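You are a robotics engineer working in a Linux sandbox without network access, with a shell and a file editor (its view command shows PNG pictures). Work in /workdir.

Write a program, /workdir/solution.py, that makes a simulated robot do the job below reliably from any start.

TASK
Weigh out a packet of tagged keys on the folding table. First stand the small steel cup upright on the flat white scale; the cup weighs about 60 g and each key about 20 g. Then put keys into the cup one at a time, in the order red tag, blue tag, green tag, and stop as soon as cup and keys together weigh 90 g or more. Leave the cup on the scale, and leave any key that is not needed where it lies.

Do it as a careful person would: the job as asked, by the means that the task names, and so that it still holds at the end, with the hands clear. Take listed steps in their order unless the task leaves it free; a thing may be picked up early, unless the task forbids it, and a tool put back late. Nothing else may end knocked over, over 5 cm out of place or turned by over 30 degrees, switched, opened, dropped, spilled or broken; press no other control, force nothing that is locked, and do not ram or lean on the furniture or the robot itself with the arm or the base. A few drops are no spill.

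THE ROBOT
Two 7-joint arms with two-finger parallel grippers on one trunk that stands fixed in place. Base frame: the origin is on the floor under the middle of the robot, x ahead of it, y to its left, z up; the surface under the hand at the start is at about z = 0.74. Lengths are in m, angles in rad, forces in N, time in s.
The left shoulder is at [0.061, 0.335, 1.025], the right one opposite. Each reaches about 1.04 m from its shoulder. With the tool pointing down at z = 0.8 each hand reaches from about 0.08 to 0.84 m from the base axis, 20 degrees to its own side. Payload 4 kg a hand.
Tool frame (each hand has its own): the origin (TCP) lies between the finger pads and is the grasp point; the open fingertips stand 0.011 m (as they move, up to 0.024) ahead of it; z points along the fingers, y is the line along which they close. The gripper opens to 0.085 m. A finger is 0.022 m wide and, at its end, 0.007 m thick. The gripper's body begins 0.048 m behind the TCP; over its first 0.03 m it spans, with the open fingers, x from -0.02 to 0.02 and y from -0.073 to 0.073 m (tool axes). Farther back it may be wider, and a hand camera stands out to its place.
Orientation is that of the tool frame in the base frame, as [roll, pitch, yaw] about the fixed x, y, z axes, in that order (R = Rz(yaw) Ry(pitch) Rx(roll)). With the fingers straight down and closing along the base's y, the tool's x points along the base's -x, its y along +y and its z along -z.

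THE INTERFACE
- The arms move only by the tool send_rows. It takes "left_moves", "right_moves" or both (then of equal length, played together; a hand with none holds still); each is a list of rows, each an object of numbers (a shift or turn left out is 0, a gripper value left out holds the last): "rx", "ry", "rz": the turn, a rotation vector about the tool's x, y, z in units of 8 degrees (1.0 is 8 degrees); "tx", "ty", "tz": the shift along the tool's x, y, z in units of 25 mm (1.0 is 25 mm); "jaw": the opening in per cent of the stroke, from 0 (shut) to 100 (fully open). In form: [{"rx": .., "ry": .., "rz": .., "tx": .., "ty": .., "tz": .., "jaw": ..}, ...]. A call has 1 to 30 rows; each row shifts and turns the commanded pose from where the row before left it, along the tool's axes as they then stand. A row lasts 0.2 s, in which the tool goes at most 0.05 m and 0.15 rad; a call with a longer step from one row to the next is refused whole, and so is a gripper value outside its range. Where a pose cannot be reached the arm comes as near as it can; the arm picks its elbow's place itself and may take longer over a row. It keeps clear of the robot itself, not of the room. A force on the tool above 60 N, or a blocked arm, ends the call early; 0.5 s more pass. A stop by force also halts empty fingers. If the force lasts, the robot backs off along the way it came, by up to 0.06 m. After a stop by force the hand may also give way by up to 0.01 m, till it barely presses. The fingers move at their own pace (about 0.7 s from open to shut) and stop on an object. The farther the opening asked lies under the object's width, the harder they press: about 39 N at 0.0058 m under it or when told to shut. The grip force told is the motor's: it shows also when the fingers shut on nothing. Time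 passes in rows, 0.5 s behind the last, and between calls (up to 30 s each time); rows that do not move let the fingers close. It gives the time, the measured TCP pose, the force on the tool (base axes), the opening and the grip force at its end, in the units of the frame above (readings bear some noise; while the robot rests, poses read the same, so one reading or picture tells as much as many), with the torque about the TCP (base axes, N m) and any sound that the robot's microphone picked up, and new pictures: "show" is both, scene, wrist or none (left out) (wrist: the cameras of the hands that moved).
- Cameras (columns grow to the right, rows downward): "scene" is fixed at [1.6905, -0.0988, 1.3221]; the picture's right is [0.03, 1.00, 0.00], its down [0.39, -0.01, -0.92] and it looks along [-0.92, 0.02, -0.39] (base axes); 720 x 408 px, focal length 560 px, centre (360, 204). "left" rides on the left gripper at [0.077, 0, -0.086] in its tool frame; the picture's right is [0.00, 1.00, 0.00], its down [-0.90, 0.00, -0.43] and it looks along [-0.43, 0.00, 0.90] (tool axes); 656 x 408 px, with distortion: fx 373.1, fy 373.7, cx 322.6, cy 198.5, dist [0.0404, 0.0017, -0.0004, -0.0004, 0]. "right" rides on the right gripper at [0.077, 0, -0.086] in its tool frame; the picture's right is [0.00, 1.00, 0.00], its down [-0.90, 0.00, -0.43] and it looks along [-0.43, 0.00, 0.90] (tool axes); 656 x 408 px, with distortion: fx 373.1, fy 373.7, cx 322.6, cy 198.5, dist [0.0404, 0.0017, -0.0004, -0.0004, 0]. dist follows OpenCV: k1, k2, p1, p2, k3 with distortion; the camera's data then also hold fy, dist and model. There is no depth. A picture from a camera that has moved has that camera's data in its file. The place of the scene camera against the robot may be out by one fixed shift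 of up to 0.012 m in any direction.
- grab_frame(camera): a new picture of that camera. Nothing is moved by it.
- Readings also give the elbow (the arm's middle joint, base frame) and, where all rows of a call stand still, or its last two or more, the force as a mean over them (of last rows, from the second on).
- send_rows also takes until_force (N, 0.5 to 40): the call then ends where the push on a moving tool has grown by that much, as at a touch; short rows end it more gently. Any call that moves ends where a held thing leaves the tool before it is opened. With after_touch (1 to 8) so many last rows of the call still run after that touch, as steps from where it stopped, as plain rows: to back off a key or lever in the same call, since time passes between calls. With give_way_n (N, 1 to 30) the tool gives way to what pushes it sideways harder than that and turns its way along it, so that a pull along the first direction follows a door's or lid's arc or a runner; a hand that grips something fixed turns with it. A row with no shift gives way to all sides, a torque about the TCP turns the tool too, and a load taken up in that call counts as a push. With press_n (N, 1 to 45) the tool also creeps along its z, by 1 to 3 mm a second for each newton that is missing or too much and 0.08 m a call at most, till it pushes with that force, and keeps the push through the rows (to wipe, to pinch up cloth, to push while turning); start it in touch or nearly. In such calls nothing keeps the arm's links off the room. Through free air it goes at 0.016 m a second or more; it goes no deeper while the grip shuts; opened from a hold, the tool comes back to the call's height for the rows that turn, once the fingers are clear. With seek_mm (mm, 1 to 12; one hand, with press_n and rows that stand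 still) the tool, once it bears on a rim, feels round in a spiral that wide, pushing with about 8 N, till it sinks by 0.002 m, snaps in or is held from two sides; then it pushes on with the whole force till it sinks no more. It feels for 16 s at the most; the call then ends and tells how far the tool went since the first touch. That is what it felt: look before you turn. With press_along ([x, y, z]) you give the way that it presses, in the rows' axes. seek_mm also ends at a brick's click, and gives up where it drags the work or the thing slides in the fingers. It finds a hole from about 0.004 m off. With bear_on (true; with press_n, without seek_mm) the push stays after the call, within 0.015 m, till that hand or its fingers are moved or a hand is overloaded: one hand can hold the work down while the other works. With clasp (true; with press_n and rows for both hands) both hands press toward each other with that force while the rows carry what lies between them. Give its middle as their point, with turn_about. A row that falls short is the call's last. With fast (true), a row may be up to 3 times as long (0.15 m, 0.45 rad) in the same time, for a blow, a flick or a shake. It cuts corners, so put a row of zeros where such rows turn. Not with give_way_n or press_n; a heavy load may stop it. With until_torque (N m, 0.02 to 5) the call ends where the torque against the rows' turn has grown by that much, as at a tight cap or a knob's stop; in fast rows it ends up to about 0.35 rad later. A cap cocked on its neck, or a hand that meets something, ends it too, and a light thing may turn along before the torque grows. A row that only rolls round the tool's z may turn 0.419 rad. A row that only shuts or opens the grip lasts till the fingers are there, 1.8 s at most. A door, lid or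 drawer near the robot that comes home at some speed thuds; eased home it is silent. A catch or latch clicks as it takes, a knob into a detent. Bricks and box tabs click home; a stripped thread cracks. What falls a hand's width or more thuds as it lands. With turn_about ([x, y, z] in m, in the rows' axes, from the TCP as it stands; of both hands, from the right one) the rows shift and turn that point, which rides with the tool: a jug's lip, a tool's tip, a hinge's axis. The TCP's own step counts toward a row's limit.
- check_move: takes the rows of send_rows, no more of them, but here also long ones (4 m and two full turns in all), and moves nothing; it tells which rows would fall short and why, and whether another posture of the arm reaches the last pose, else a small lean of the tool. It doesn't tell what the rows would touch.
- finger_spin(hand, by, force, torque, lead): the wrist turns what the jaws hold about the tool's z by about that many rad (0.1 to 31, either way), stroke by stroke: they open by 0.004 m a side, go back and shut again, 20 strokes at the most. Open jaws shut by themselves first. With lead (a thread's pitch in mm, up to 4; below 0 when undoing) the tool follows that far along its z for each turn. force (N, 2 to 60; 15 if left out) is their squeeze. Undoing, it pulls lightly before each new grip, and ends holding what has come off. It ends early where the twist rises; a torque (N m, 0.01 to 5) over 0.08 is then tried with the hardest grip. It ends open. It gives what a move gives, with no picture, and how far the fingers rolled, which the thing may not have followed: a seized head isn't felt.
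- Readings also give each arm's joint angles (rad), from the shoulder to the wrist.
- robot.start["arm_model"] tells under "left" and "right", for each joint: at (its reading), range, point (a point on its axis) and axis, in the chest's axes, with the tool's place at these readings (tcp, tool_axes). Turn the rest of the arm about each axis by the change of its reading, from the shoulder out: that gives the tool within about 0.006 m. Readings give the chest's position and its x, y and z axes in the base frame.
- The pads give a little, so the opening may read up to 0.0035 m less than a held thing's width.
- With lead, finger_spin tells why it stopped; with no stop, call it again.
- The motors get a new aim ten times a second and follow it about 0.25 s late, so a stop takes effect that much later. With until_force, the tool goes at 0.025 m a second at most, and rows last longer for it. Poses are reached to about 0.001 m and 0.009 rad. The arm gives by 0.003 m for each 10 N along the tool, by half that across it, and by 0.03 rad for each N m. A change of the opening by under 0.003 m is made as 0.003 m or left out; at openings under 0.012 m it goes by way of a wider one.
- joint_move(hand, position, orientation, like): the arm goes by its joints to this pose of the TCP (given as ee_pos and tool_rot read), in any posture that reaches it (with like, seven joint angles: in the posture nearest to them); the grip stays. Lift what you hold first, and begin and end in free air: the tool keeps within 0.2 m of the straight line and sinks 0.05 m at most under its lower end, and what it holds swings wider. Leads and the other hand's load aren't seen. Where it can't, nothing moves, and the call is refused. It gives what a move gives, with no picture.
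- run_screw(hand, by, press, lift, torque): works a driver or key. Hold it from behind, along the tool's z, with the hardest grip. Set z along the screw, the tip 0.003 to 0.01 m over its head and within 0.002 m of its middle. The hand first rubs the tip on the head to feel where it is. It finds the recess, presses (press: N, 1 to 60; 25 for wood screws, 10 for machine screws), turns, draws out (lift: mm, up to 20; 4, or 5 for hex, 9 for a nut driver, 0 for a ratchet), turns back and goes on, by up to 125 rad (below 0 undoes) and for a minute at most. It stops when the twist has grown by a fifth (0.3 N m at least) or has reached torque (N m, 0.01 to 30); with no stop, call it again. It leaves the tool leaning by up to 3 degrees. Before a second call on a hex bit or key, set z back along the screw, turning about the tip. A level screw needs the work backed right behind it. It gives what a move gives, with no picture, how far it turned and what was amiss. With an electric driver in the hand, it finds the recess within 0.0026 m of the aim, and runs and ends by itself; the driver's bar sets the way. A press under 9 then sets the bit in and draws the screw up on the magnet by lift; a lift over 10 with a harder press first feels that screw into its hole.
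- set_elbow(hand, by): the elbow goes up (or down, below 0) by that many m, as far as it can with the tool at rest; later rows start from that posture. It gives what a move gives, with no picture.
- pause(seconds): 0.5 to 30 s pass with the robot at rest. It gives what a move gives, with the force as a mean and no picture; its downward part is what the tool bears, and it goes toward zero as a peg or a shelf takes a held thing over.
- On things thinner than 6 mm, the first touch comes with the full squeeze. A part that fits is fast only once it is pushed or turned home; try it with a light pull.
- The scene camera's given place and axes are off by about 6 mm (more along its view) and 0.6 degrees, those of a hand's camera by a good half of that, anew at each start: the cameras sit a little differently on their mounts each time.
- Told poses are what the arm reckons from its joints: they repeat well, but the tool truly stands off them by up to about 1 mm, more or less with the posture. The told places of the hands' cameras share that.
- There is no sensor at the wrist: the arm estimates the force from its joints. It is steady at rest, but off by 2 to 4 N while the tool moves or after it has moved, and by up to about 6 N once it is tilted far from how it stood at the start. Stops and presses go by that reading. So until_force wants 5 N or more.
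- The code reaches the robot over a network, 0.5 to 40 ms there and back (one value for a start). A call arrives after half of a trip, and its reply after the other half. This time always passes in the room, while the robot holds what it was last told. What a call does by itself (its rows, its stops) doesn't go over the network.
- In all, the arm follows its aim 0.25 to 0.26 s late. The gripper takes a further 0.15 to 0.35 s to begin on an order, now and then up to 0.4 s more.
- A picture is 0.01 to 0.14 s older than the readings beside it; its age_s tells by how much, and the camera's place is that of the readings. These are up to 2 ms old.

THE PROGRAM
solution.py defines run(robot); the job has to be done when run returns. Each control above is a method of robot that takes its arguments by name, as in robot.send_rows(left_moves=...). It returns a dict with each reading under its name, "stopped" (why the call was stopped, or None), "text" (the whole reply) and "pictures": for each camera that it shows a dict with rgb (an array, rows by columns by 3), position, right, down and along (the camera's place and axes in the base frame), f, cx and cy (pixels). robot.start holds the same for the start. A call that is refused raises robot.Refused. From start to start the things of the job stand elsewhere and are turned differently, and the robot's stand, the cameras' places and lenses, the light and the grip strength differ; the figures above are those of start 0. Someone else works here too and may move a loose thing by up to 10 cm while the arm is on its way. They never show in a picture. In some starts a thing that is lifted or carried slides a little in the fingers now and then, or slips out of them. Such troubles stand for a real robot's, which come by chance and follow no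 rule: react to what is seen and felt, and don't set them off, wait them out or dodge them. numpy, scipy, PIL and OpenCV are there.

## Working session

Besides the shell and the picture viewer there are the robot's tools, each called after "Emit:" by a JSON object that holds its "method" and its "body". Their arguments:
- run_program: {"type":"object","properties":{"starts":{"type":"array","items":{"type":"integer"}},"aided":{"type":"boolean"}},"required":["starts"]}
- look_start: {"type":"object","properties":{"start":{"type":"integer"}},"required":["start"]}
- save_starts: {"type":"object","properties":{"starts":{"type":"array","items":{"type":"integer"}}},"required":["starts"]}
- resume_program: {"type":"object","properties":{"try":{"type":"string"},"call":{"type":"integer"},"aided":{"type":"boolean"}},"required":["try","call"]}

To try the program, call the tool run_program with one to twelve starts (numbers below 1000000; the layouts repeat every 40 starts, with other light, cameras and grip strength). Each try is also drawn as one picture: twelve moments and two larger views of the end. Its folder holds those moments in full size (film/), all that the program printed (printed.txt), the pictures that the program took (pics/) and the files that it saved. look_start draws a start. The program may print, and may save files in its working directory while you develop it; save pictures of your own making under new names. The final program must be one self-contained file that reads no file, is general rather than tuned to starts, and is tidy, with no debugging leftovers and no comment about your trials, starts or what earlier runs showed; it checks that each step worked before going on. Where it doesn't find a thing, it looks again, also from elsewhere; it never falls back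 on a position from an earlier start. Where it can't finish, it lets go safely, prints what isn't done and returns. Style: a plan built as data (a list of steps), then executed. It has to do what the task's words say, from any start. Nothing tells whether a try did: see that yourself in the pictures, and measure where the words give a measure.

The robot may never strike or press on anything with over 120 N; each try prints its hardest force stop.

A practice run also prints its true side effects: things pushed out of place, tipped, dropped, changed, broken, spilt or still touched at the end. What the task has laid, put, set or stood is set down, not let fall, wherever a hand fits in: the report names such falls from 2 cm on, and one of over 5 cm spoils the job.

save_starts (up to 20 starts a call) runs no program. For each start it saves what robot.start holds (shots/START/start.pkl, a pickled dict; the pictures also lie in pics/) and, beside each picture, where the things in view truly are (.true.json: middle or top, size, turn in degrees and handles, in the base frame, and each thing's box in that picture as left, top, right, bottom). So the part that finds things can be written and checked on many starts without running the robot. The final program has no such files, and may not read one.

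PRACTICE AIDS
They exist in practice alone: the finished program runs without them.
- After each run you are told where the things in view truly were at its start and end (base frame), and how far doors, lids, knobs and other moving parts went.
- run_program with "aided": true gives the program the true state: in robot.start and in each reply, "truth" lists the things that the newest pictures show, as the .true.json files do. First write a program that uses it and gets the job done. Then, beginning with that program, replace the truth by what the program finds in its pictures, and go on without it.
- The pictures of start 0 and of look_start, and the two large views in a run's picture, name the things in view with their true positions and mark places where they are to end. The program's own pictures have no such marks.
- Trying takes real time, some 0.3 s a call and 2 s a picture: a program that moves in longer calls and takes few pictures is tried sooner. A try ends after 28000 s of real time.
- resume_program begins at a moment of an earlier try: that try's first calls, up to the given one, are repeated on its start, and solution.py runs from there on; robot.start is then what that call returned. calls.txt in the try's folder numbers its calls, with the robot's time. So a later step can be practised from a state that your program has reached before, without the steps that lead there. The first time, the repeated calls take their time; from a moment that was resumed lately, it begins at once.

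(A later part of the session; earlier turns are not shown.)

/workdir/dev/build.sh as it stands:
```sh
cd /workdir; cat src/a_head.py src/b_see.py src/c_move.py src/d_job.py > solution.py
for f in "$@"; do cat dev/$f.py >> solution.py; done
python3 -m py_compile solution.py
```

```bash
cd /workdir && cat src/c_move.py
```

```text
# ---------------------------------------------------------------- free space

# A body is an array of balls, rows [x, y, z, radius].

def mirrored(balls):
    return np.vstack([balls, np.multiply(balls, [1, -1, 1, 1])])


def placed(frame, balls):
    return np.hstack([frame.at(balls[:, :3]), balls[:, 3:]])


@cache
def finger_balls(gap):
    half, tip = gap / 2, fingertip(gap)
    return mirrored([(x, half + 0.0037, tip - back, 0.0037)
                     for x in (-0.0073, 0, 0.0073) for back in (0.004, 0.011, 0.018, 0.026, 0.034)])


@cache
def hand_balls(gap):
    """The gripper without its fingers, the camera and the wrist."""
    half, tip = gap / 2, fingertip(gap)
    knuckles = [(x, half + out, tip - back, radius) for x in (-0.007, 0.007)
                for out, back, radius in ((0.009, 0.028, 0.005), (0.012, 0.042, 0.008), (0.016, 0.06, 0.013))]
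    palm = [(0, 0.022, -0.068, 0.022), (0, 0.048, -0.072, 0.024), (0.055, 0.028, -0.165, 0.028)]
    trunk = [(0, 0, z, 0.046) for z in np.arange(-0.105, -0.33, -0.04)]
    return np.vstack([mirrored(knuckles + palm), trunk, [(0.083, 0, -0.098, 0.03)]])


KEY_BALLS = np.vstack([mirrored([(x, 0.01, 0.004, 0.004) for x in (-0.0185, -0.006, 0.006, 0.0185)]),
                       mirrored([(BOW_AT, 0.009, 0.002, 0.003)]),
                       [(x, 0, 0.002, 0.003) for x in np.linspace(0.028, TIP_AT - 0.003, 8)]])
CUP_BALLS = np.array([(*(heading(deg(a)) * (radius - 0.005) + UP * z), 0.005) for a in range(0, 360, 30)
                      for radius, z in ((RIM_RADIUS, -0.005), (FOOT_RADIUS, 0.005 - CUP_HEIGHT))])
NO_BALLS = np.zeros((0, 4))


def box_distance(points, centre, size, corner=0.0):
    over = np.abs(points - centre) - np.divide(size, 2)
    flat = np.linalg.norm(np.maximum(over[:, :2] + corner, 0), axis=1) - corner
    return np.hypot(np.maximum(flat, 0), np.maximum(over[:, 2], 0))


def key_distance(points):
    return np.min([box_distance(points, (0, 0, 0.004), TAG_SIZE),
                   box_distance(points, (BOW_AT, 0, 0.002), (2 * BOW_RADIUS, 2 * BOW_RADIUS, 0.004), BOW_RADIUS),
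                   box_distance(points, (TIP_AT - 0.02, 0, 0.002), (0.04, BLADE_WIDTH, 0.004))], 0)


def cup_wall_distance(points):
    spots = np.column_stack([np.linalg.norm(points[:, :2], axis=1) - RIM_RADIUS, points[:, 2]]) + 0.0015
    wall = np.array([FOOT_RADIUS - RIM_RADIUS, -CUP_HEIGHT])
    along = np.clip(spots @ wall / (wall @ wall), 0, 1)
    return np.linalg.norm(spots - along[:, None] * wall, axis=1) - 0.0015


class Room:
    """What is known to be on the table."""

    def __init__(self):
        self.scale = self.cup = None
        self.keys = {}  # colour: frame of the lying key
        self.packed = {}  # colour: the way that the key leans in the cup
        self.clutter = cKDTree([-UP])

    @property
    def pan(self):
        return self.scale.at((PAN_SHIFT, 0, 0))

    def cup_on_pan(self):
        return self.cup is not None and self.cup.R[2, 2] > 0.9 and apart(self.cup.p, self.pan) < 0.035

    def over_scale(self, point, border=0.0):
        return bool((np.abs(self.scale.local(point)[:2]) < np.divide(SCALE_SIZE[:2], 2) + border).all())

    def support(self, point):
        return self.scale.p[2] if self.over_scale(point) else TABLE

    def key_in_cup(self, azimuth, lean, height=0.0, back=0.02):
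        """The frame of a key that leans toward `azimuth`, its tip `height` over the cup's floor, `back` off its axis."""
        x, y = -math.cos(lean) * UP - math.sin(lean) * heading(azimuth), heading(azimuth - math.pi / 2)
        R = np.column_stack([x, y, np.cross(x, y)])
        tip = self.cup.p + UP * (CUP_FLOOR - CUP_HEIGHT + height) - heading(azimuth) * back
        return Pose(tip - R @ (TIP_AT, 0, 0.002), R)

    def set_clutter(self, surface):
        """Take these bits of surface, but for the cup's, as the tops of solid things that are to be left alone."""
        surface = surface[surface[:, 2] > TABLE + 0.03]
        if self.cup is not None:
            middle = self.cup.at((0, 0, -CUP_HEIGHT / 2))
            surface = surface[np.linalg.norm((surface[:, :3] - middle)[:, :2], axis=1) > RIM_RADIUS + 0.018]
        cells, members = np.unique(np.rint(surface[:, :3] / 0.008), axis=0, return_inverse=True)
        tops = cells[np.bincount(members.ravel(), surface[:, 3]) > 5e-6] * 0.008
        tops = tops[cKDTree(tops).query_ball_point(tops, 0.015, return_length=True) > 3]
        columns = np.vstack([tops - UP * drop for drop in np.arange(0, 0.3, 0.016)] + [-UP])
        self.clutter = cKDTree(np.unique(columns.round(3), axis=0))

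    def clearance(self, bodies, ignore=()):
        """For each body, its least distance from anything that is not named in `ignore`."""
        bodies = np.asarray(bodies)
        points = bodies[..., :3].reshape(-1, 3)
        gaps = [self.clutter.query(points, distance_upper_bound=0.12)[0]]
        if "table" not in ignore:
            gaps.append(points[:, 2] - TABLE)
        if self.scale is not None:
            spots = self.scale.local(points)
            gaps.append(box_distance(spots, (*TARE_AT, 0), (2 * TARE_RADIUS, 2 * TARE_RADIUS, 0.004), TARE_RADIUS))
            if "scale" not in ignore:
                gaps.append(box_distance(spots, (0, 0, -SCALE_SIZE[2] / 2), SCALE_SIZE, SCALE_CORNER))
        keys = dict(self.keys)
        if self.cup is not None and "cup" not in ignore:
            gaps.append(cup_wall_distance(self.cup.local(points)))
            keys |= {colour: self.key_in_cup(azimuth, deg(30 - 6 * rank))
                     for rank, (colour, azimuth) in enumerate(self.packed.items())}
        gaps += [key_distance(key.local(points)) for colour, key in keys.items() if colour not in ignore]
        return (np.min(gaps, 0).reshape(bodies.shape[:-1]) - bodies[..., 3]).min(-1)


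# ---------------------------------------------------------------- the hands

# What a hand holds: its name, the tool's pose in its frame, and the frame from which it was taken.
Load = namedtuple("Load", "name hold origin")


class Hand:
    """One arm with its gripper and camera."""

    def __init__(self, robot, side, room, readings):
        self.robot, self.side, self.room, self.readings = robot, side, room, readings
        model = robot.start["arm_model"][side]
        self.shoulder = np.add(robot.start["chest position"], model["point"][1])
        self.spin_sign = -np.sign(np.dot(model["axis"][6], model["tool_axes"][2]))
        self.base_sign = np.sign(model["axis"][0][2])
        self.rest = Pose(self.shoulder + (0.3, 0, 0.09), attitude(0, 0))
        plain = View(robot.start["pictures"][side])
        self.mount_error = measure_mount(plain, self.pose)
        self.camera = self.pose.inverse().times(Pose(plain.p, plain.R))
        self.load, self.tried = None, []

    def reading(self, name):
        return self.readings[f"{self.side}_{name}"]

    @property
    def pose(self):
        return Pose(np.array(self.reading("ee_pos")), Rotation.from_euler("xyz", self.reading("tool_rot")).as_matrix())

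    @property
    def gap(self):
        return self.reading("finger_gap")

    def look(self):
        """A picture taken once the arm has come to rest."""
        self.readings.update(self.robot.pause(seconds=0.6))
        picture = self.robot.grab_frame(camera=self.side)["pictures"][self.side]
        return View(picture, self.mount_error, finger_corners(self.pose, self.gap))

    def facing(self, target, distance, azimuth, tilt):
        """The tool pose from which the camera looks straight at the target."""
        R = attitude(azimuth, tilt)
        return Pose(target - R @ (self.camera.p + distance * self.camera.R[:, 2]), R)

    def outward(self, point):
        return bearing(point - self.shoulder)

    def reluctance(self, grasp):
        """A cost for each time that this grasp has been tried before."""
        return 2 * sum(grasp.miss(earlier) < 0.02 for earlier in self.tried)

    def swing_and_roll(self, pose):
        """The fingers' lean from straight down, as a turn vector, and the camera's roll from facing outward."""
        x, y, z = pose.R[:, 2]
        swing = np.array([y, -x, 0]) / max(math.hypot(x, y), 1e-9) * math.acos(np.clip(-z, -1, 1))
        return swing, wrap(bearing(turn(-swing) @ pose.R[:, 0]) - self.outward(pose.p))

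    def forearm(self, pose):
        """Elbow and wrist for this tool pose, or None unless the elbow can be up and the wrist between the shoulders."""
        wrist = pose.backed(WRIST_TO_TCP).p
        span = np.linalg.norm(wrist - self.shoulder)
        if not 0.3 < span < UPPER_ARM + FOREARM - 0.012 or abs(wrist[1]) > abs(self.shoulder[1]) + 0.02:
            return None
        line = (wrist - self.shoulder) / span
        along = (UPPER_ARM ** 2 - FOREARM ** 2 + span ** 2) / (2 * span)
        elbow = self.shoulder + along * line + math.sqrt(UPPER_ARM ** 2 - along ** 2) * unit(UP - line[2] * line)
        return (elbow, wrist) if unit(wrist - elbow) @ pose.R[:, 2] > math.cos(1.95) else None

    def clearance(self, poses, body, ignore=()):
        """For each pose, the room round the forearm and this body on the tool; -1 where it is out of reach."""
        spaces, bodies = np.full(len(poses), -1.0), {}
        for i, pose in enumerate(poses):
            if joints := self.forearm(pose):
                bodies[i] = np.vstack([placed(pose, body), np.hstack([np.linspace(*joints, 6), np.full((6, 1), 0.05)])])
        if bodies:
            spaces[list(bodies)] = self.room.clearance(list(bodies.values()), ignore)
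        return spaces

    def body(self, gap=None):
        """The hand with its fingers and its load."""
        gap, load = round(gap or self.gap, 3), NO_BALLS
        if self.load:
            load = placed(self.load.hold.inverse(), CUP_BALLS if self.load.name == "cup" else KEY_BALLS)
        return np.vstack([hand_balls(gap), finger_balls(gap), load])

    def sweep(self, corners):
        """Poses, 0.02 m and 0.1 rad apart, from the present pose through the corners, never winding up the wrist."""
        last, joints = self.pose, self.reading("joint angles")
        swing, roll = self.swing_and_roll(last)
        wound = self.spin_sign * (joints[6] + joints[4] * math.cos(joints[5]))
        roll, poses = wound + wrap(roll - wound), []
        for corner in corners:
            new_swing, new_roll = self.swing_and_roll(corner)
            if abs(wrap(new_roll - roll)) < deg(30) and abs(roll + wrap(new_roll - roll)) < deg(200):
                new_roll = roll + wrap(new_roll - roll)
            angle = np.linalg.norm(new_swing - swing) + abs(new_roll - roll)
            count = max(1, math.ceil(max(np.linalg.norm(corner.p - last.p) / 0.02, angle / 0.1)))
            for part in np.arange(1, count + 1) / count:
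                p = last.p + part * (corner.p - last.p)
                R = turn(swing + part * (new_swing - swing)) @ attitude(
                    self.outward(p) + roll + part * (new_roll - roll), 0)
                reach = p - WRIST_TO_TCP * R[:, 2] - self.shoulder
                excess = np.linalg.norm(reach) - (UPPER_ARM + FOREARM - 0.015)
                poses.append(Pose(p - unit(reach * [1, 1, 0]) * 1.15 * max(excess, 0) * (part < 1), R))
            last, swing, roll = corner, new_swing, new_roll
        return poses

    def send(self, rows, **options):
        """Play rows; returns why they were stopped, if they were."""
        for first in range(0, len(rows), 30):
            self.readings.update(self.robot.send_rows(**{f"{self.side}_moves": rows[first:first + 30]}, **options))
            if self.readings["stopped"]:
                break
        return self.readings["stopped"]

    def follow(self, poses, pace=0.02, **options):
        """Go through the poses in rows of about `pace` m."""
        rows, last = [], self.pose
        for pose in poses:
            step = last.inverse().times(pose)
            spin = turn_vector(step.R)
            count = max(1, math.ceil(max(np.linalg.norm(step.p) / (pace * 1.05), np.linalg.norm(spin) / 0.12)))
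            for i in range(count):
                values = (*(turn(-spin * i / count) @ step.p / count / 0.025), *(spin / count / deg(8)))
                rows.append(dict(zip(("tx", "ty", "tz", "rx", "ry", "rz"), map(float, values))))
            last = pose
        return self.send(rows, **options)

    def run_to(self, poses, pace=0.02):
        """Follow the poses and make sure of the last one."""
        for _ in range(3):
            if stopped := self.follow(poses, pace):
                raise Trouble(f"the {self.side} hand was {stopped}")
            if not 0.003 < self.pose.miss(poses[-1]) < 0.03:
                break
            poses = poses[-1:]
        if self.pose.miss(poses[-1]) > 0.008:
            raise Trouble(f"the {self.side} hand fell short of its place")

    def travel(self, goal, margin=0.025):
        """Go to the goal by the lowest way that keeps the margin, or what its ends leave of it."""
        start, ways = self.pose, []
        for level in [None, *(max(start.p[2], goal.p[2]) + np.arange(0, 0.3, 0.015))]:
            corners = [end.raised(level - end.p[2]) for end in (start, goal) if level and level > end.p[2] + 0.002]
            poses = [start] + self.sweep(corners + [goal])
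            spaces = self.clearance(poses, self.body())
            gone = np.cumsum([0] + [np.linalg.norm(a.p - b.p) for a, b in zip(poses, poses[1:])])
            wanted = np.minimum(margin, np.minimum(spaces[0] + 0.2 * gone, spaces[-1] + 0.2 * (gone[-1] - gone)))
            ways.append(((spaces - wanted).min(), poses[1:]))
            if ways[-1][0] > -0.002:
                break
        spare, poses = best(ways)
        if spare < -0.6 * margin:
            raise Trouble(f"the {self.side} hand has no clear way")
        self.run_to(poses, 0.02 if self.load else 0.04)

    def feel(self, goal, force=6):
        """Creep toward the goal; True if something was touched on the way."""
        stopped = self.follow([goal], 0.003, until_force=force)
        if stopped and "as was asked" not in stopped:
            raise Trouble(f"the {self.side} hand was {stopped}")
        return bool(stopped)

    def set_gap(self, gap):
        if abs(gap - self.gap) > 0.003:
            self.send([{"jaw": min(100.0, 100 * gap / FULL_GAP)}])

    def grip(self, load, least, most):
        """Shut the fingers on a thing whose width lies between the bounds."""
        wide = self.gap
        self.send([{"jaw": 0}])
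        if not least < self.gap < most:
            self.set_gap(wide)
            raise Trouble("the fingers did not shut on it")
        self.load = load

    def let_go(self):
        self.set_gap(FULL_GAP if self.load.name == "cup" else self.gap + 0.01)
        self.load = None

    def take_posture(self, goal):
        """Go by the joints to a pose in free air, ending with the elbow up and the wrist unwound."""
        like = [self.base_sign * self.outward(goal.p), 0.5, 0.0, 1.4, 0.0, 1.0, 0.0]
        self.readings.update(self.robot.joint_move(
            hand=self.side, position=goal.p.tolist(), like=[float(angle) for angle in like],
            orientation=Rotation.from_matrix(goal.R).as_euler("xyz").tolist()))
```

```bash
cd /workdir && cat src/d_job.py
```

```text
# ---------------------------------------------------------------- choosing grips

# A way to take a thing: the tool's pose is frame.times(hold), with the fingers open to `gap`.
Grip = namedtuple("Grip", "merit hand frame hold gap")

HOVER, RELEASE_GAP = 0.065, 0.038


def cup_on_spot(hand, hold, spot):
    """The cup's frame when this hand stands it on the spot with the fingers pointing outward."""
    return Pose.level(*(spot + UP * CUP_HEIGHT), hand.outward(spot) - bearing(hold.R[:, 2]))


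def plan_cup(hands):
    """The roomiest grip on the cup's sides with which it can be stood on the pan."""
    room, grips = hands[0].room, []
    frames = [room.cup.turned(deg(azimuth) - room.cup.yaw) for azimuth in range(-80, 81, 10)]
    for hand, frame, tilt in itertools.product(hands, frames, (30, 40, 50)):
        hold = Pose(-UP * 0.022, attitude(0, deg(tilt)))
        grasp, place = frame.times(hold), cup_on_spot(hand, hold, room.pan).times(hold)
        poses = [grasp, grasp.backed(0.04), grasp.backed(0.08), grasp.raised(0.07), place, place.raised(0.06)]
        spaces = hand.clearance(poses, hand_balls(FULL_GAP), ("cup",))
        spaces = np.array([room.clearance(placed(grasp, finger_balls(FULL_GAP)), ("cup",)), spaces[0], spaces[1:].min()])
        if spaces.min() > 0.002:
            cost = (abs(wrap(frame.yaw - hand.outward(grasp.p))) + abs(tilt - 36) / 30 + hand.reluctance(grasp)
                    + 50 * np.maximum([0.01, 0.02, 0.045] - spaces, 0).sum())
            grips.append(Grip(-cost, hand, frame, hold, FULL_GAP))
    if not grips:
        raise Trouble("no hand can get at the cup")
    return best(grips)


def plan_release(hand, hold):
    """(merit, entry pose, release pose) of the gentlest way to stand a held key in the cup, or None."""
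    room, options = hand.room, []
    body = np.vstack([hand_balls(RELEASE_GAP), finger_balls(RELEASE_GAP)])
    for turned, lean, back in itertools.product((0, -15, 15, -30, 30, -45, 45), (20, 15, 10), (0.014, 0.019)):
        azimuth = hand.outward(room.cup.p) + deg(turned)
        for height in np.arange(0.004, 0.041, 0.003):
            cost = 100 * height + 5 * math.cos(deg(lean)) + abs(turned) / 25 - 4.3
            if options and cost > -best(options)[0]:
                break
            key = room.key_in_cup(azimuth, deg(lean), height, back)
            rise = UP * (CUP_HEIGHT + 0.018 - height) + heading(azimuth) * 0.006
            keys = [key.shifted(rise * part) for part in (0, 0.25, 0.6, 1)]
            if room.clearance([placed(key, KEY_BALLS) for key in keys], ("scale",)).min() > 0.002:
                poses = [key.times(hold) for key in keys]
                space = hand.clearance(poses, body).min() if abs(hand.swing_and_roll(poses[0])[1]) < deg(100) else -1
                if space > 0.003:
                    options.append((-cost, poses[-1], poses[0]))
                if space > 0.003 or space == -1:
                    break
    return best(options)


@cache
def tag_hold(tilt, side, along, flipped):
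    """The tool's pose in a lying key's frame when the fingertips stand on the ground beside its tag."""
    R = turn((deg(side), 0, 0)) @ (attitude(0, deg(tilt)) if flipped else attitude(math.pi, -deg(tilt)))
    fingers = placed(Pose(np.zeros(3), R), finger_balls(TAG_SIZE[1]))
    pinch = R @ (0, 0, fingertip(TAG_SIZE[1]) - 0.004)
    return Pose(np.array([along - pinch[0], -pinch[1], 0.001 - (fingers[:, 2] - fingers[:, 3]).min()]), R)


def tag_grips(hands, colour, skews, flipped):
    """The grips that can take a lying key by its tag's sides, best first.  A skew grip turns the key as it shuts."""
    room, grips = hands[0].room, []
    key = room.keys[colour]
    ground = ("table", colour) + (("scale",) if room.over_scale(key.p) else ())
    for hand, skew, tilt, side in itertools.product(hands, skews, (10, 0, 20, -10, -20, 35, -35, 50), (0, 5, -5)):
        frame = key.turned(deg(skew))
        if skew and room.clearance(placed(frame, KEY_BALLS), ground) < 0:
            continue
        for along, gap in itertools.product((-0.009, -0.004, 0.001, 0.006), (0.056,) if skew else (0.044, 0.037)):
            hold = tag_hold(tilt, side, along, flipped)
            grasp = frame.times(hold)
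            roll = abs(hand.swing_and_roll(grasp)[1])
            space = hand.clearance([grasp, grasp.raised(0.03), grasp.raised(HOVER)], hand_balls(gap), (colour,)).min()
            if space == -1 or roll > deg(180 if hand.side == "left" else 150):
                break
            fingers = room.clearance(placed(grasp, finger_balls(gap)), ground)
            if space > 0.004 and fingers > 0.001:
                cost = (abs(tilt - 8) / 15 + abs(side) / 4 + abs(skew) / 8 + 60 * (along + 0.009) + 0.4 * (gap < 0.04)
                        + 150 * max(0.02 - space, 0) + 600 * max(0.004 - fingers, 0) + 4 * max(roll - deg(165), 0)
                        + (hand.side == "right") + hand.reluctance(grasp))
                grips.append(Grip(-cost, hand, frame, hold, gap))
    return sorted(grips, key=lambda grip: -grip.merit)


def plan_key(hands, colour):
    """The best grip with which the key can be put in the cup, or else one with which it can be laid elsewhere."""
    spare = []
    for skews in ((0,), (15, -15, 28, -28)):
        grips = tag_grips(hands, colour, skews, False)
        options = [(grip.merit + release[0], grip) for grip in grips[:16]
                   if (release := plan_release(grip.hand, grip.hold))]
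        if options:
            return best(options)[1]
        spare += grips + tag_grips(hands, colour, skews, True)
    if not spare:
        raise Trouble("no hand can get at it")
    return best(spare)


# ---------------------------------------------------------------- the job

# Places of the right hand for the first look at the table, and places round the scale for any later search.
SURVEY_STATIONS = ((0.52, -0.22, 1.15), (0.64, -0.2, 1.13), (0.76, -0.17, 1.11))
SEARCH_SPOTS = ((-0.2, 0.08, 0), (-0.05, 0.13, 0), (0.02, 0, 0), (-0.16, -0.1, 0), (-0.02, -0.22, 0), (0.13, 0, 0))


class Job:
    """The actions of the plan, and what they have seen so far."""

    def __init__(self, robot):
        self.room, readings = Room(), dict(robot.start)
        self.hands = self.left, self.right = [Hand(robot, side, self.room, readings) for side in ("left", "right")]
        self.active = None  # the hand that is not at rest
        self.unfolded = self.weighed = False
        self.grams = CUP_GRAMS  # the cup with the keys in it
        self.offered = None  # the key that was last taken up
        self.first_seen, self.lost_at = {}, {}

    def use(self, hand):
        """Make room for this hand."""
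        if self.active not in (None, hand):
            self.active.travel(self.active.rest)
        self.active = hand
        return hand

    def view_from(self, target, distance, turned=0, tilts=(33, 42, 52, 62)):
        """A picture of the target from above, by the hand at work if it can get there."""
        hands = sorted(self.hands, key=lambda hand: hand is not self.active)
        for hand, tilt, more in itertools.product(hands[:1] if hands[0].load else hands, tilts, (0, -25, 25)):
            pose = hand.facing(target, distance, hand.outward(target) + deg(turned + more), deg(tilt))
            if hand.clearance([pose], hand.body(FULL_GAP))[0] > 0.02:
                self.use(hand).travel(pose)
                if not hand.load:
                    hand.set_gap(FULL_GAP)
                return hand.look()
        raise Trouble("no hand can look there")

    def search(self, name):
        """Pictures of the place where a thing was lost, and then of all the table round the scale."""
        spots = [self.lost_at.get(name, self.room.scale.p), *self.room.scale.at(SEARCH_SPOTS)]
        for turned, spot in itertools.product((0, -25), spots):
            with suppress(Trouble):
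                yield self.view_from(np.append(spot[:2], TABLE), 0.32, turned)

    def note_keys(self, views):
        """Take down the keys that lie in these pictures; returns their colours."""
        room = self.room
        keys = {colour: find_key(views, colour, room.support) for colour in KEY_ORDER if colour not in room.packed}
        keys = {colour: key for colour, key in keys.items() if key is not None}
        room.keys.update(keys)
        self.first_seen = keys | self.first_seen
        return list(keys)

    def lose(self, name, spot):
        self.lost_at[name] = spot
        self.room.keys.pop(name, None)
        if name == "cup":
            self.room.cup = None

    def unfold(self):
        """Turn the hands, high above the table, so that their cameras face away from the robot."""
        for hand in self.hands:
            hand.run_to([hand.pose.raised(max(1.13 - hand.pose.p[2], 0))])
        self.left.take_posture(self.left.rest)
        self.use(self.right).take_posture(Pose(np.array(SURVEY_STATIONS[0]), attitude(0, deg(25))))
        self.unfolded = True

    def survey(self):
        """Find the scale, the keys and the cup, and map what else stands on the table."""
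        room, hand, views, surface = self.room, self.use(self.right), [], []
        for station, way in zip(SURVEY_STATIONS, itertools.cycle((0.04, -0.04))):
            for aside in (-way, 0, way):
                hand.travel(Pose(np.add(station, (0, aside, 0)), attitude(0, deg(25))))
                views.append(hand.look())
            surface.append(stereo_points(*views[-3:]))
        middle = np.append(np.mean(SURVEY_STATIONS, 0)[:2] + 0.08, TABLE)
        room.scale = find_scale(views, middle, 0.8) or find_scale([self.view_from(middle, 0.5)], middle, 0.9)
        if room.scale is None:
            raise Trouble("it is not in view")
        room.cup = find_cup(views, middle, 0.8, room.support)
        self.surface = np.vstack(surface)
        room.set_clutter(self.surface)
        self.note_keys(views)

    def seek_cup(self):
        room = self.room
        for view in self.search("cup"):
            room.cup = find_cup([view], view.on_level(view.K[:2, 2], TABLE), 0.5, room.support)
            if room.cup is not None:
                return
        raise Trouble("it is not in view")

    def seek_key(self, colour):
        if not any(colour in self.note_keys([view]) for view in self.search(colour)):
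            raise Trouble("it is not in view")

    def take_cup(self):
        """Close in on the cup, looking at it on the way, and grip it."""
        room, grip = self.room, plan_cup(self.hands)
        hand, frame = self.use(grip.hand), grip.frame
        hand.tried.append(frame.times(grip.hold))
        hand.travel(frame.times(grip.hold).backed(0.08))
        hand.set_gap(FULL_GAP)
        for back, tolerance in ((0.05, 0.015), (0.0, 0.006)):
            room.cup = find_cup([hand.look()], frame.p, 0.3, room.support)
            if room.cup is None or apart(room.cup.p, frame.p) > tolerance:
                self.lost_at["cup"] = frame.p
                raise Trouble("it is no longer where it was")
            frame = Pose(room.cup.p, frame.R)
            hand.run_to([frame.times(grip.hold).backed(back)], 0.01)
        view = hand.look()
        print("rim", outline_score([view], RIM_OUTLINE, fit_outline([view], RIM_OUTLINE, frame, (0.005, 0.005, 0.004))))
        self.lose("cup", frame.p)
        hand.grip(Load("cup", grip.hold, frame), 0.06, 0.078)
        hand.run_to([hand.pose.raised(0.03)], 0.01)
        return hand

    def set_down(self, hand, frame):
        """Lower the load into this frame until it touches, let go and draw back."""
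        name, place = hand.load.name, frame.times(hand.load.hold)
        hand.travel(place.raised(0.025), 0.018)
        if not hand.feel(place.raised(-0.015), force=5):
            raise Trouble("nothing was felt under it")
        hand.let_go()
        if name == "cup":
            self.room.cup = frame
            hand.run_to([hand.pose.backed(0.075)], 0.01)
        else:
            self.room.keys[name] = frame
            hand.run_to([hand.pose.raised(0.04)], 0.01)

    def stand_cup(self):
        hand = self.take_cup()
        self.weighed = False
        self.set_down(hand, cup_on_spot(hand, hand.load.hold, self.room.pan))

    def weigh(self):
        """Look at the scale: whether the cup stands on it, whether the last key is in it, and what it shows."""
        room, readings = self.room, []
        self.lost_at["cup"] = room.pan
        for turned in (0, 25, -25):
            view = self.view_from(room.scale.at((-0.02, 0, 0.03)), 0.25, turned)
            room.scale = find_scale([view], room.scale.p, 0.45) or room.scale
            cup = find_cup([view], room.pan, 0.25, room.support)
            if cup is None:
                continue
            room.cup = cup
            leans = {colour: lean for colour in KEY_ORDER if (lean := tag_in_cup(view, cup, colour)) is not None}
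            arrived = self.offered in leans and self.offered not in room.packed
            expected = self.grams + KEY_GRAMS * arrived
            readings.append(read_display(view, room.scale))
            if readings[-1] is not None and (abs(readings[-1] - expected) <= 10 or readings[-1] in readings[:-1]):
                grams = readings[-1]
                break
            grams = expected
        if not readings:
            room.cup = None
        if not room.cup_on_pan():
            return
        if grams < self.grams - KEY_GRAMS / 2:
            room.packed, self.grams = leans, grams
        elif arrived and grams > self.grams + KEY_GRAMS / 4:
            room.packed[self.offered], self.grams = leans[self.offered], grams
        elif self.offered is None:
            self.grams = grams
        self.weighed = True
        self.note_keys([view])
        print(f"The cup with {len(room.packed)} keys weighs {self.grams} g.")

    def take_key(self, colour):
        """Hover over the key until the best grip stays the same, then pinch its tag and lift it."""
        room, hand = self.room, None
        for _ in range(4):
            grip = plan_key(self.hands, colour)
            grasp = grip.frame.times(grip.hold)
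            if hand is grip.hand and hand.pose.miss(grasp.raised(HOVER)) < 0.035:
                break
            hand = self.use(grip.hand)
            try:
                hand.travel(grasp.raised(HOVER))
            except Trouble:
                hand.tried.append(grasp)
                raise
            hand.set_gap(grip.gap)
            if colour not in self.note_keys([hand.look()]):
                hand.tried.append(grasp)
                self.lose(colour, grasp.p)
                raise Trouble("it is no longer where it was")
        else:
            raise Trouble("no grip on it could be settled")
        key = room.keys[colour]
        hand.tried.append(grasp)
        hand.set_gap(grip.gap)
        hand.travel(grasp.raised(0.024), 0.01)
        self.lose(colour, key.p)
        if not shows_tag(hand.look(), key, colour):
            raise Trouble("it is no longer where it was")
        sunk = fingertip(TAG_SIZE[1]) - fingertip(grip.gap)
        if hand.feel(grasp.raised(-0.012 - sunk)):
            hand.follow([hand.pose.raised(0.0008 + sunk)])
        hand.grip(Load(colour, grip.hold, grip.frame), 0.022, 0.032)
        self.offered, self.weighed = colour, False
        away = unit((key.p - room.scale.p) * [1, 1, 0]) * 0.015 * (room.over_scale(key.p, 0.03) > room.over_scale(key.p))
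        inward = (room.scale.at((-0.2, 0, 0)) - key.p) * [0.2, 0.2, 0]
        hand.run_to([hand.pose.shifted(away).raised(0.001), hand.pose.shifted(away).raised(0.03)], 0.01)
        return hand

    def relay_key(self, hand):
        """Lay the held key where one has lain before, so that it can be gripped anew."""
        options = []
        for key, turned in itertools.product(self.first_seen.values(), range(0, 360, 20)):
            frame = key.turned(deg(turned))
            pose = frame.times(hand.load.hold)
            space = min(hand.clearance([pose, pose.raised(0.04)], hand.body(0.056), ("table",)).min(), 0.025)
            if space > 0.004 and abs(hand.swing_and_roll(pose)[1]) < deg(150):
                options.append((10 * space - key.p[0] - 0.1 * apart(frame.at((TIP_AT, 0, 0)), self.room.pan), frame))
        if not options:
            raise Trouble("there is no room to lay it down")
        self.set_down(hand, best(options)[1])

    def add_key(self, colour):
        room, hand = self.room, self.take_key(colour)
        if plan_release(hand, hand.load.hold) is None:
            return self.relay_key(hand)
        view = self.view_from(room.cup.p - 0.03 * heading(hand.outward(room.cup.p)), 0.25, tilts=(50, 58, 42))
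        cup = find_cup([view], room.cup.p, 0.3, room.support)
        if cup is None or not room.over_scale(cup.p):
            raise Trouble("the cup is no longer on the scale")
        room.cup = cup
        told = hand.pose.times(hand.load.hold.inverse())
        seen = fit_outline([view], HELD_KEY_OUTLINE, told, (0.012, 0, 0.005), (0, 20, 0), steps=21, stiffness=0.01)
        print("held", told.local(seen.at((TIP_AT, 0, 0))) - (TIP_AT, 0, 0), shows_tag(view, seen, colour))
        if np.linalg.norm(seen.at((TIP_AT, 0, 0)) - told.at((TIP_AT, 0, 0))) > 0.007:
            hand.load = hand.load._replace(hold=seen.inverse().times(hand.pose))
        release = plan_release(hand, hand.load.hold) if shows_tag(view, seen, colour) else None
        if release is None:
            raise Trouble("it has shifted in the fingers")
        _, entry, release = release
        hand.travel(entry, 0.012)
        hand.run_to([release.shifted((entry.p - release.p) * 0.35)], 0.012)
        hand.feel(release)
        hand.let_go()
        self.lost_at[colour] = room.pan
        hand.run_to([hand.pose.backed(0.02), hand.pose.backed(0.04).raised(0.04)], 0.01)

    def key_settled(self, colour):
        return colour in self.room.packed or self.grams >= TARGET_GRAMS

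    def key_located(self, colour):
        return colour in self.room.keys or self.key_settled(colour)

    def recover(self):
        """Put back what the hand at work still holds, and lift it clear."""
        hand = self.active
        if hand is None:
            return
        hand.send([{}] * 3)
        if hand.load and hand.gap > 0.01:
            with suppress(Trouble):
                self.set_down(hand, hand.load.origin)
        if hand.load:
            self.lose(hand.load.name, hand.pose.p)
            if hand.gap > 0.01:
                with suppress(Trouble):
                    hand.feel(hand.pose.raised(TABLE - hand.pose.p[2]), force=5)
                hand.let_go()
            hand.load = None
        hand.follow([hand.pose.raised(np.clip(TABLE + 0.16 - hand.pose.p[2], 0, 0.075))])

    def withdraw(self):
        self.use(None)


# ---------------------------------------------------------------- the plan

# `done` checks the step; `patience` is how often its action may go wrong.
Step = namedtuple("Step", "name action done patience")


def build_plan(job):
    room = job.room
    plan = [Step("raise the arms", job.unfold, lambda: job.unfolded, 2),
            Step("find the scale", job.survey, lambda: room.scale is not None, 2),
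            Step("find the cup", job.seek_cup, lambda: room.cup is not None, 2),
            Step("stand the cup on the scale", job.stand_cup, room.cup_on_pan, 8),
            Step("read the scale", job.weigh, lambda: job.weighed, 4)]
    for colour in KEY_ORDER:
        plan += [Step(f"find the {colour} key, if it is needed",
                      partial(job.seek_key, colour), partial(job.key_located, colour), 2),
                 Step(f"put the {colour} key in the cup, if it is needed",
                      partial(job.add_key, colour), partial(job.key_settled, colour), 8)]
    return plan + [Step("draw the hands back", job.withdraw, lambda: job.active is None, 3)]


def run(robot):
    """Always work on the first step whose check fails, so that anything undone on the way is done again."""
    job, setbacks = Job(robot), Counter()
    plan = build_plan(job)
    for _ in range(80):
        step = next((step for step in plan if not step.done()), None)
        if step is None:
            return
        if setbacks[step.name] >= step.patience:
            break
        try:
            step.action()
        except (Trouble, robot.Refused) as trouble:
            print(f"Setback in '{step.name}': {trouble}")
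            setbacks[step.name] += 1
            with suppress(Trouble, robot.Refused):
                job.recover()
    with suppress(Trouble, robot.Refused):
        job.withdraw()
    print("Not done:", "; ".join(step.name for step in plan if not step.done()))
```

```bash
cd /workdir && sh dev/build.sh debug && ls runs | tail -5
```

```text
007_start5
007_start6
007_start7
007_start8
007_start9
```

Emit:
{"method": "run_program", "body": {"starts": [1,2,8,12]}}

```text
start 1: the program ran to its end; ended at 166 s after 99 calls; force stops 0; side effects: none; picture: runs/008_start1/film.png
truly, at the start (base frame, m): steel cup middle [0.8, -0.35, 0.787], turned -90.0 degrees; packing scale pan top [0.838, -0.12, 0.758], turned -90.0 degrees; house key with tag middle [0.614, -0.161, 0.744], turned -103.0 degrees; house key with tag middle [0.649, -0.061, 0.744], turned 7.0 degrees; white kettle lid middle [0.603, -0.421, 0.963], turned to -0.0 degrees (shut 0.0, open 82.0); white kettle middle [0.577, -0.411, 0.862], turned 160.0 degrees; white kettle switch middle [0.588, -0.312, 0.786], turned to 0.0 degrees (shut 0.0, open 14.0); kettle base middle [0.607, -0.421, 0.759], turned 160.0 degrees; house key with tag middle [0.544, -0.07, 0.744], turned -90.0 degrees; wicker tray middle [0.67, -0.415, 0.767], turned -90.0 degrees; kettle base plug middle [0.75, -0.588, 0.93], turned 180.0 degrees
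truly, at the end (base frame, m): steel cup middle [0.84, -0.12, 0.797], turned -25.0 degrees; packing scale pan top [0.838, -0.12, 0.758], turned -90.0 degrees; house key with tag middle [0.844, -0.121, 0.806], turned -77.0 degrees; house key with tag middle [0.838, -0.125, 0.808], turned -91.0 degrees; white kettle lid middle [0.603, -0.421, 0.963], turned to -0.0 degrees (shut 0.0, open 82.0); white kettle middle [0.577, -0.411, 0.862], turned 160.0 degrees; white kettle switch middle [0.588, -0.312, 0.786], turned to 0.0 degrees (shut 0.0, open 14.0); kettle base middle [0.607, -0.421, 0.759], turned 160.0 degrees
truly, parts that move: white kettle lid turns from 0 (shut) to 82 (open) degrees: -0 at the start, -0 to -0 on the way, -0 at the end; white kettle switch turns from 0 (shut) to 14 (open) degrees: 0 at the start, 0 to 0 on the way, 0 at the end; packing scale tare button slides from 0 (shut) to 2 (open) mm: -0 at the start, -0 to -0 on the way, -0 at the end
rim [0.4361]
The cup with 0 keys weighs 60 g.
held [ 0.0036  0.     -0.0071] True
The cup with 1 keys weighs 76 g.
held [-0.0002  0.     -0.0084] True
The cup with 2 keys weighs 92 g.

start 2: the program ran to its end; ended at 279 s after 153 calls; force stops 0; side effects: none; picture: runs/008_start2/film.png
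truly, at the start (base frame, m): steel cup middle [0.8, -0.3, 0.787], turned -90.0 degrees; packing scale pan top [0.838, -0.07, 0.758], turned -90.0 degrees; house key with tag middle [0.603, -0.108, 0.744], turned 62.0 degrees; house key with tag middle [0.591, 0.048, 0.744], turned -56.0 degrees; white kettle lid middle [0.603, -0.37, 0.963], turned to -0.0 degrees (shut 0.0, open 82.0); white kettle middle [0.577, -0.36, 0.862], turned 160.0 degrees; white kettle switch middle [0.588, -0.261, 0.786], turned to 0.0 degrees (shut 0.0, open 14.0); kettle base middle [0.607, -0.371, 0.759], turned 160.0 degrees; wicker tray middle [0.67, -0.365, 0.767], turned -90.0 degrees; kettle base cord middle [0.698, -0.498, 0.824]; kettle base plug middle [0.75, -0.538, 0.93], turned -180.0 degrees; house key with tag middle [0.544, -0.02, 0.744], turned -90.0 degrees; packing scale tare button middle [0.734, -0.125, 0.759], slid to -0.0 (shut 0.0, open 0.002)
truly, at the end (base frame, m): steel cup middle [0.838, -0.071, 0.797], turned -21.0 degrees; packing scale pan top [0.838, -0.07, 0.758], turned -90.0 degrees; house key with tag middle [0.844, -0.075, 0.807], turned -112.0 degrees; house key with tag middle [0.837, -0.071, 0.808], turned -113.0 degrees; white kettle lid middle [0.603, -0.37, 0.963], turned to -0.0 degrees (shut 0.0, open 82.0); white kettle middle [0.577, -0.36, 0.862], turned 160.0 degrees; white kettle switch middle [0.588, -0.261, 0.786], turned to 0.0 degrees (shut 0.0, open 14.0); kettle base middle [0.607, -0.371, 0.759], turned 160.0 degrees
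truly, parts that move: white kettle lid turns from 0 (shut) to 82 (open) degrees: -0 at the start, -0 to -0 on the way, -0 at the end; white kettle switch turns from 0 (shut) to 14 (open) degrees: 0 at the start, 0 to 0 on the way, 0 at the end; packing scale tare button slides from 0 (shut) to 2 (open) mm: -0 at the start, -0 to -0 on the way, -0 at the end
rim [0.4118]
The cup with 0 keys weighs 60 g.
held [ 0.0034  0.     -0.0057] True
The cup with 1 keys weighs 76 g.
Setback in 'put the blue key in the cup, if it is needed': it is no longer where it was
Setback in 'put the blue key in the cup, if it is needed': it is no longer where it was
Setback in 'put the blue key in the cup, if it is needed': it is no longer where it was
Setback in 'put the blue key in the cup, if it is needed': it is no longer where it was
Setback in 'put the blue key in the cup, if it is needed': it is no longer where it was
held [-0.0002 -0.     -0.0048] True
The cup with 2 keys weighs 92 g.

start 8: the program ran to its end; ended at 366 s after 189 calls; force stops 0; side effects: none; picture: runs/008_start8/film.png
truly, at the start (base frame, m): steel cup middle [0.8, -0.3, 0.787], turned -90.0 degrees; packing scale pan top [0.838, -0.07, 0.758], turned -90.0 degrees; house key with tag middle [0.664, -0.09, 0.744], turned -90.0 degrees; house key with tag middle [0.757, 0.127, 0.744], turned -95.0 degrees; white kettle lid middle [0.603, -0.371, 0.963], turned to -0.0 degrees (shut 0.0, open 82.0); white kettle middle [0.577, -0.361, 0.862], turned 160.0 degrees; white kettle switch middle [0.588, -0.262, 0.786], turned to 0.0 degrees (shut 0.0, open 14.0); kettle base middle [0.607, -0.371, 0.759], turned 160.0 degrees; house key with tag middle [0.544, -0.02, 0.744], turned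 -90.0 degrees
truly, at the end (base frame, m): steel cup middle [0.841, -0.067, 0.797], turned -22.0 degrees; packing scale pan top [0.838, -0.07, 0.758], turned -90.0 degrees; house key with tag middle [0.847, -0.07, 0.807], turned -112.0 degrees; house key with tag middle [0.84, -0.067, 0.808], turned -113.0 degrees; white kettle lid middle [0.603, -0.371, 0.963], turned to -0.0 degrees (shut 0.0, open 82.0); white kettle middle [0.577, -0.361, 0.862], turned 160.0 degrees; white kettle switch middle [0.588, -0.262, 0.786], turned to 0.0 degrees (shut 0.0, open 14.0); kettle base middle [0.607, -0.371, 0.759], turned 160.0 degrees
truly, parts that move: white kettle lid turns from 0 (shut) to 82 (open) degrees: -0 at the start, -0 to -0 on the way, -0 at the end; white kettle switch turns from 0 (shut) to 14 (open) degrees: 0 at the start, 0 to 0 on the way, 0 at the end; packing scale tare button slides from 0 (shut) to 2 (open) mm: -0 at the start, -0 to -0 on the way, -0 at the end
rim [0.4556]
The cup with 0 keys weighs 60 g.
Setback in 'put the red key in the cup, if it is needed': it is no longer where it was
Setback in 'put the red key in the cup, if it is needed': it is no longer where it was
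Setback in 'put the red key in the cup, if it is needed': it is no longer where it was
Setback in 'put the red key in the cup, if it is needed': it is no longer where it was
Setback in 'put the red key in the cup, if it is needed': it is no longer where it was
Setback in 'put the red key in the cup, if it is needed': it is no longer where it was
Setback in 'put the red key in the cup, if it is needed': it is no longer where it was
held [-0.0033 -0.     -0.014 ] True
The cup with 1 keys weighs 76 g.
Setback in 'put the blue key in the cup, if it is needed': it is no longer where it was
held [ 0.0007 -0.     -0.0023] True
The cup with 2 keys weighs 92 g.

start 12: the program ran to its end; ended at 182 s after 102 calls; force stops 0; side effects: none; picture: runs/008_start12/film.png
truly, at the start (base frame, m): steel cup middle [0.85, -0.3, 0.787], turned -90.0 degrees; packing scale pan top [0.888, -0.07, 0.758], turned -90.0 degrees; house key with tag middle [0.7, -0.15, 0.744], turned 43.0 degrees; house key with tag middle [0.721, 0.109, 0.744], turned 64.0 degrees; white kettle lid middle [0.653, -0.37, 0.963], turned to -0.0 degrees (shut 0.0, open 82.0); white kettle middle [0.627, -0.36, 0.862], turned 160.0 degrees; house key with tag middle [0.594, -0.02, 0.744], turned -90.0 degrees; white kettle switch middle [0.638, -0.261, 0.786], turned to 0.0 degrees (shut 0.0, open 14.0); kettle base middle [0.657, -0.371, 0.759], turned 160.0 degrees
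truly, at the end (base frame, m): steel cup middle [0.889, -0.07, 0.797], turned -22.0 degrees; packing scale pan top [0.888, -0.07, 0.758], turned -90.0 degrees; house key with tag middle [0.893, -0.072, 0.806], turned -112.0 degrees; house key with tag middle [0.887, -0.071, 0.81], turned -113.0 degrees; white kettle lid middle [0.653, -0.37, 0.963], turned to -0.0 degrees (shut 0.0, open 82.0); white kettle middle [0.627, -0.36, 0.862], turned 160.0 degrees; white kettle switch middle [0.638, -0.261, 0.786], turned to 0.0 degrees (shut 0.0, open 14.0)
truly, parts that move: white kettle lid turns from 0 (shut) to 82 (open) degrees: -0 at the start, -0 to -0 on the way, -0 at the end; white kettle switch turns from 0 (shut) to 14 (open) degrees: 0 at the start, 0 to 0 on the way, 0 at the end; packing scale tare button slides from 0 (shut) to 2 (open) mm: -0 at the start, -0 to -0 on the way, -0 at the end
rim [0.4725]
The cup with 0 keys weighs 60 g.
held [ 0.0033  0.     -0.0025] True
The cup with 1 keys weighs 76 g.
held [ 0.0016  0.     -0.0018] True
The cup with 2 keys weighs 92 g.
```

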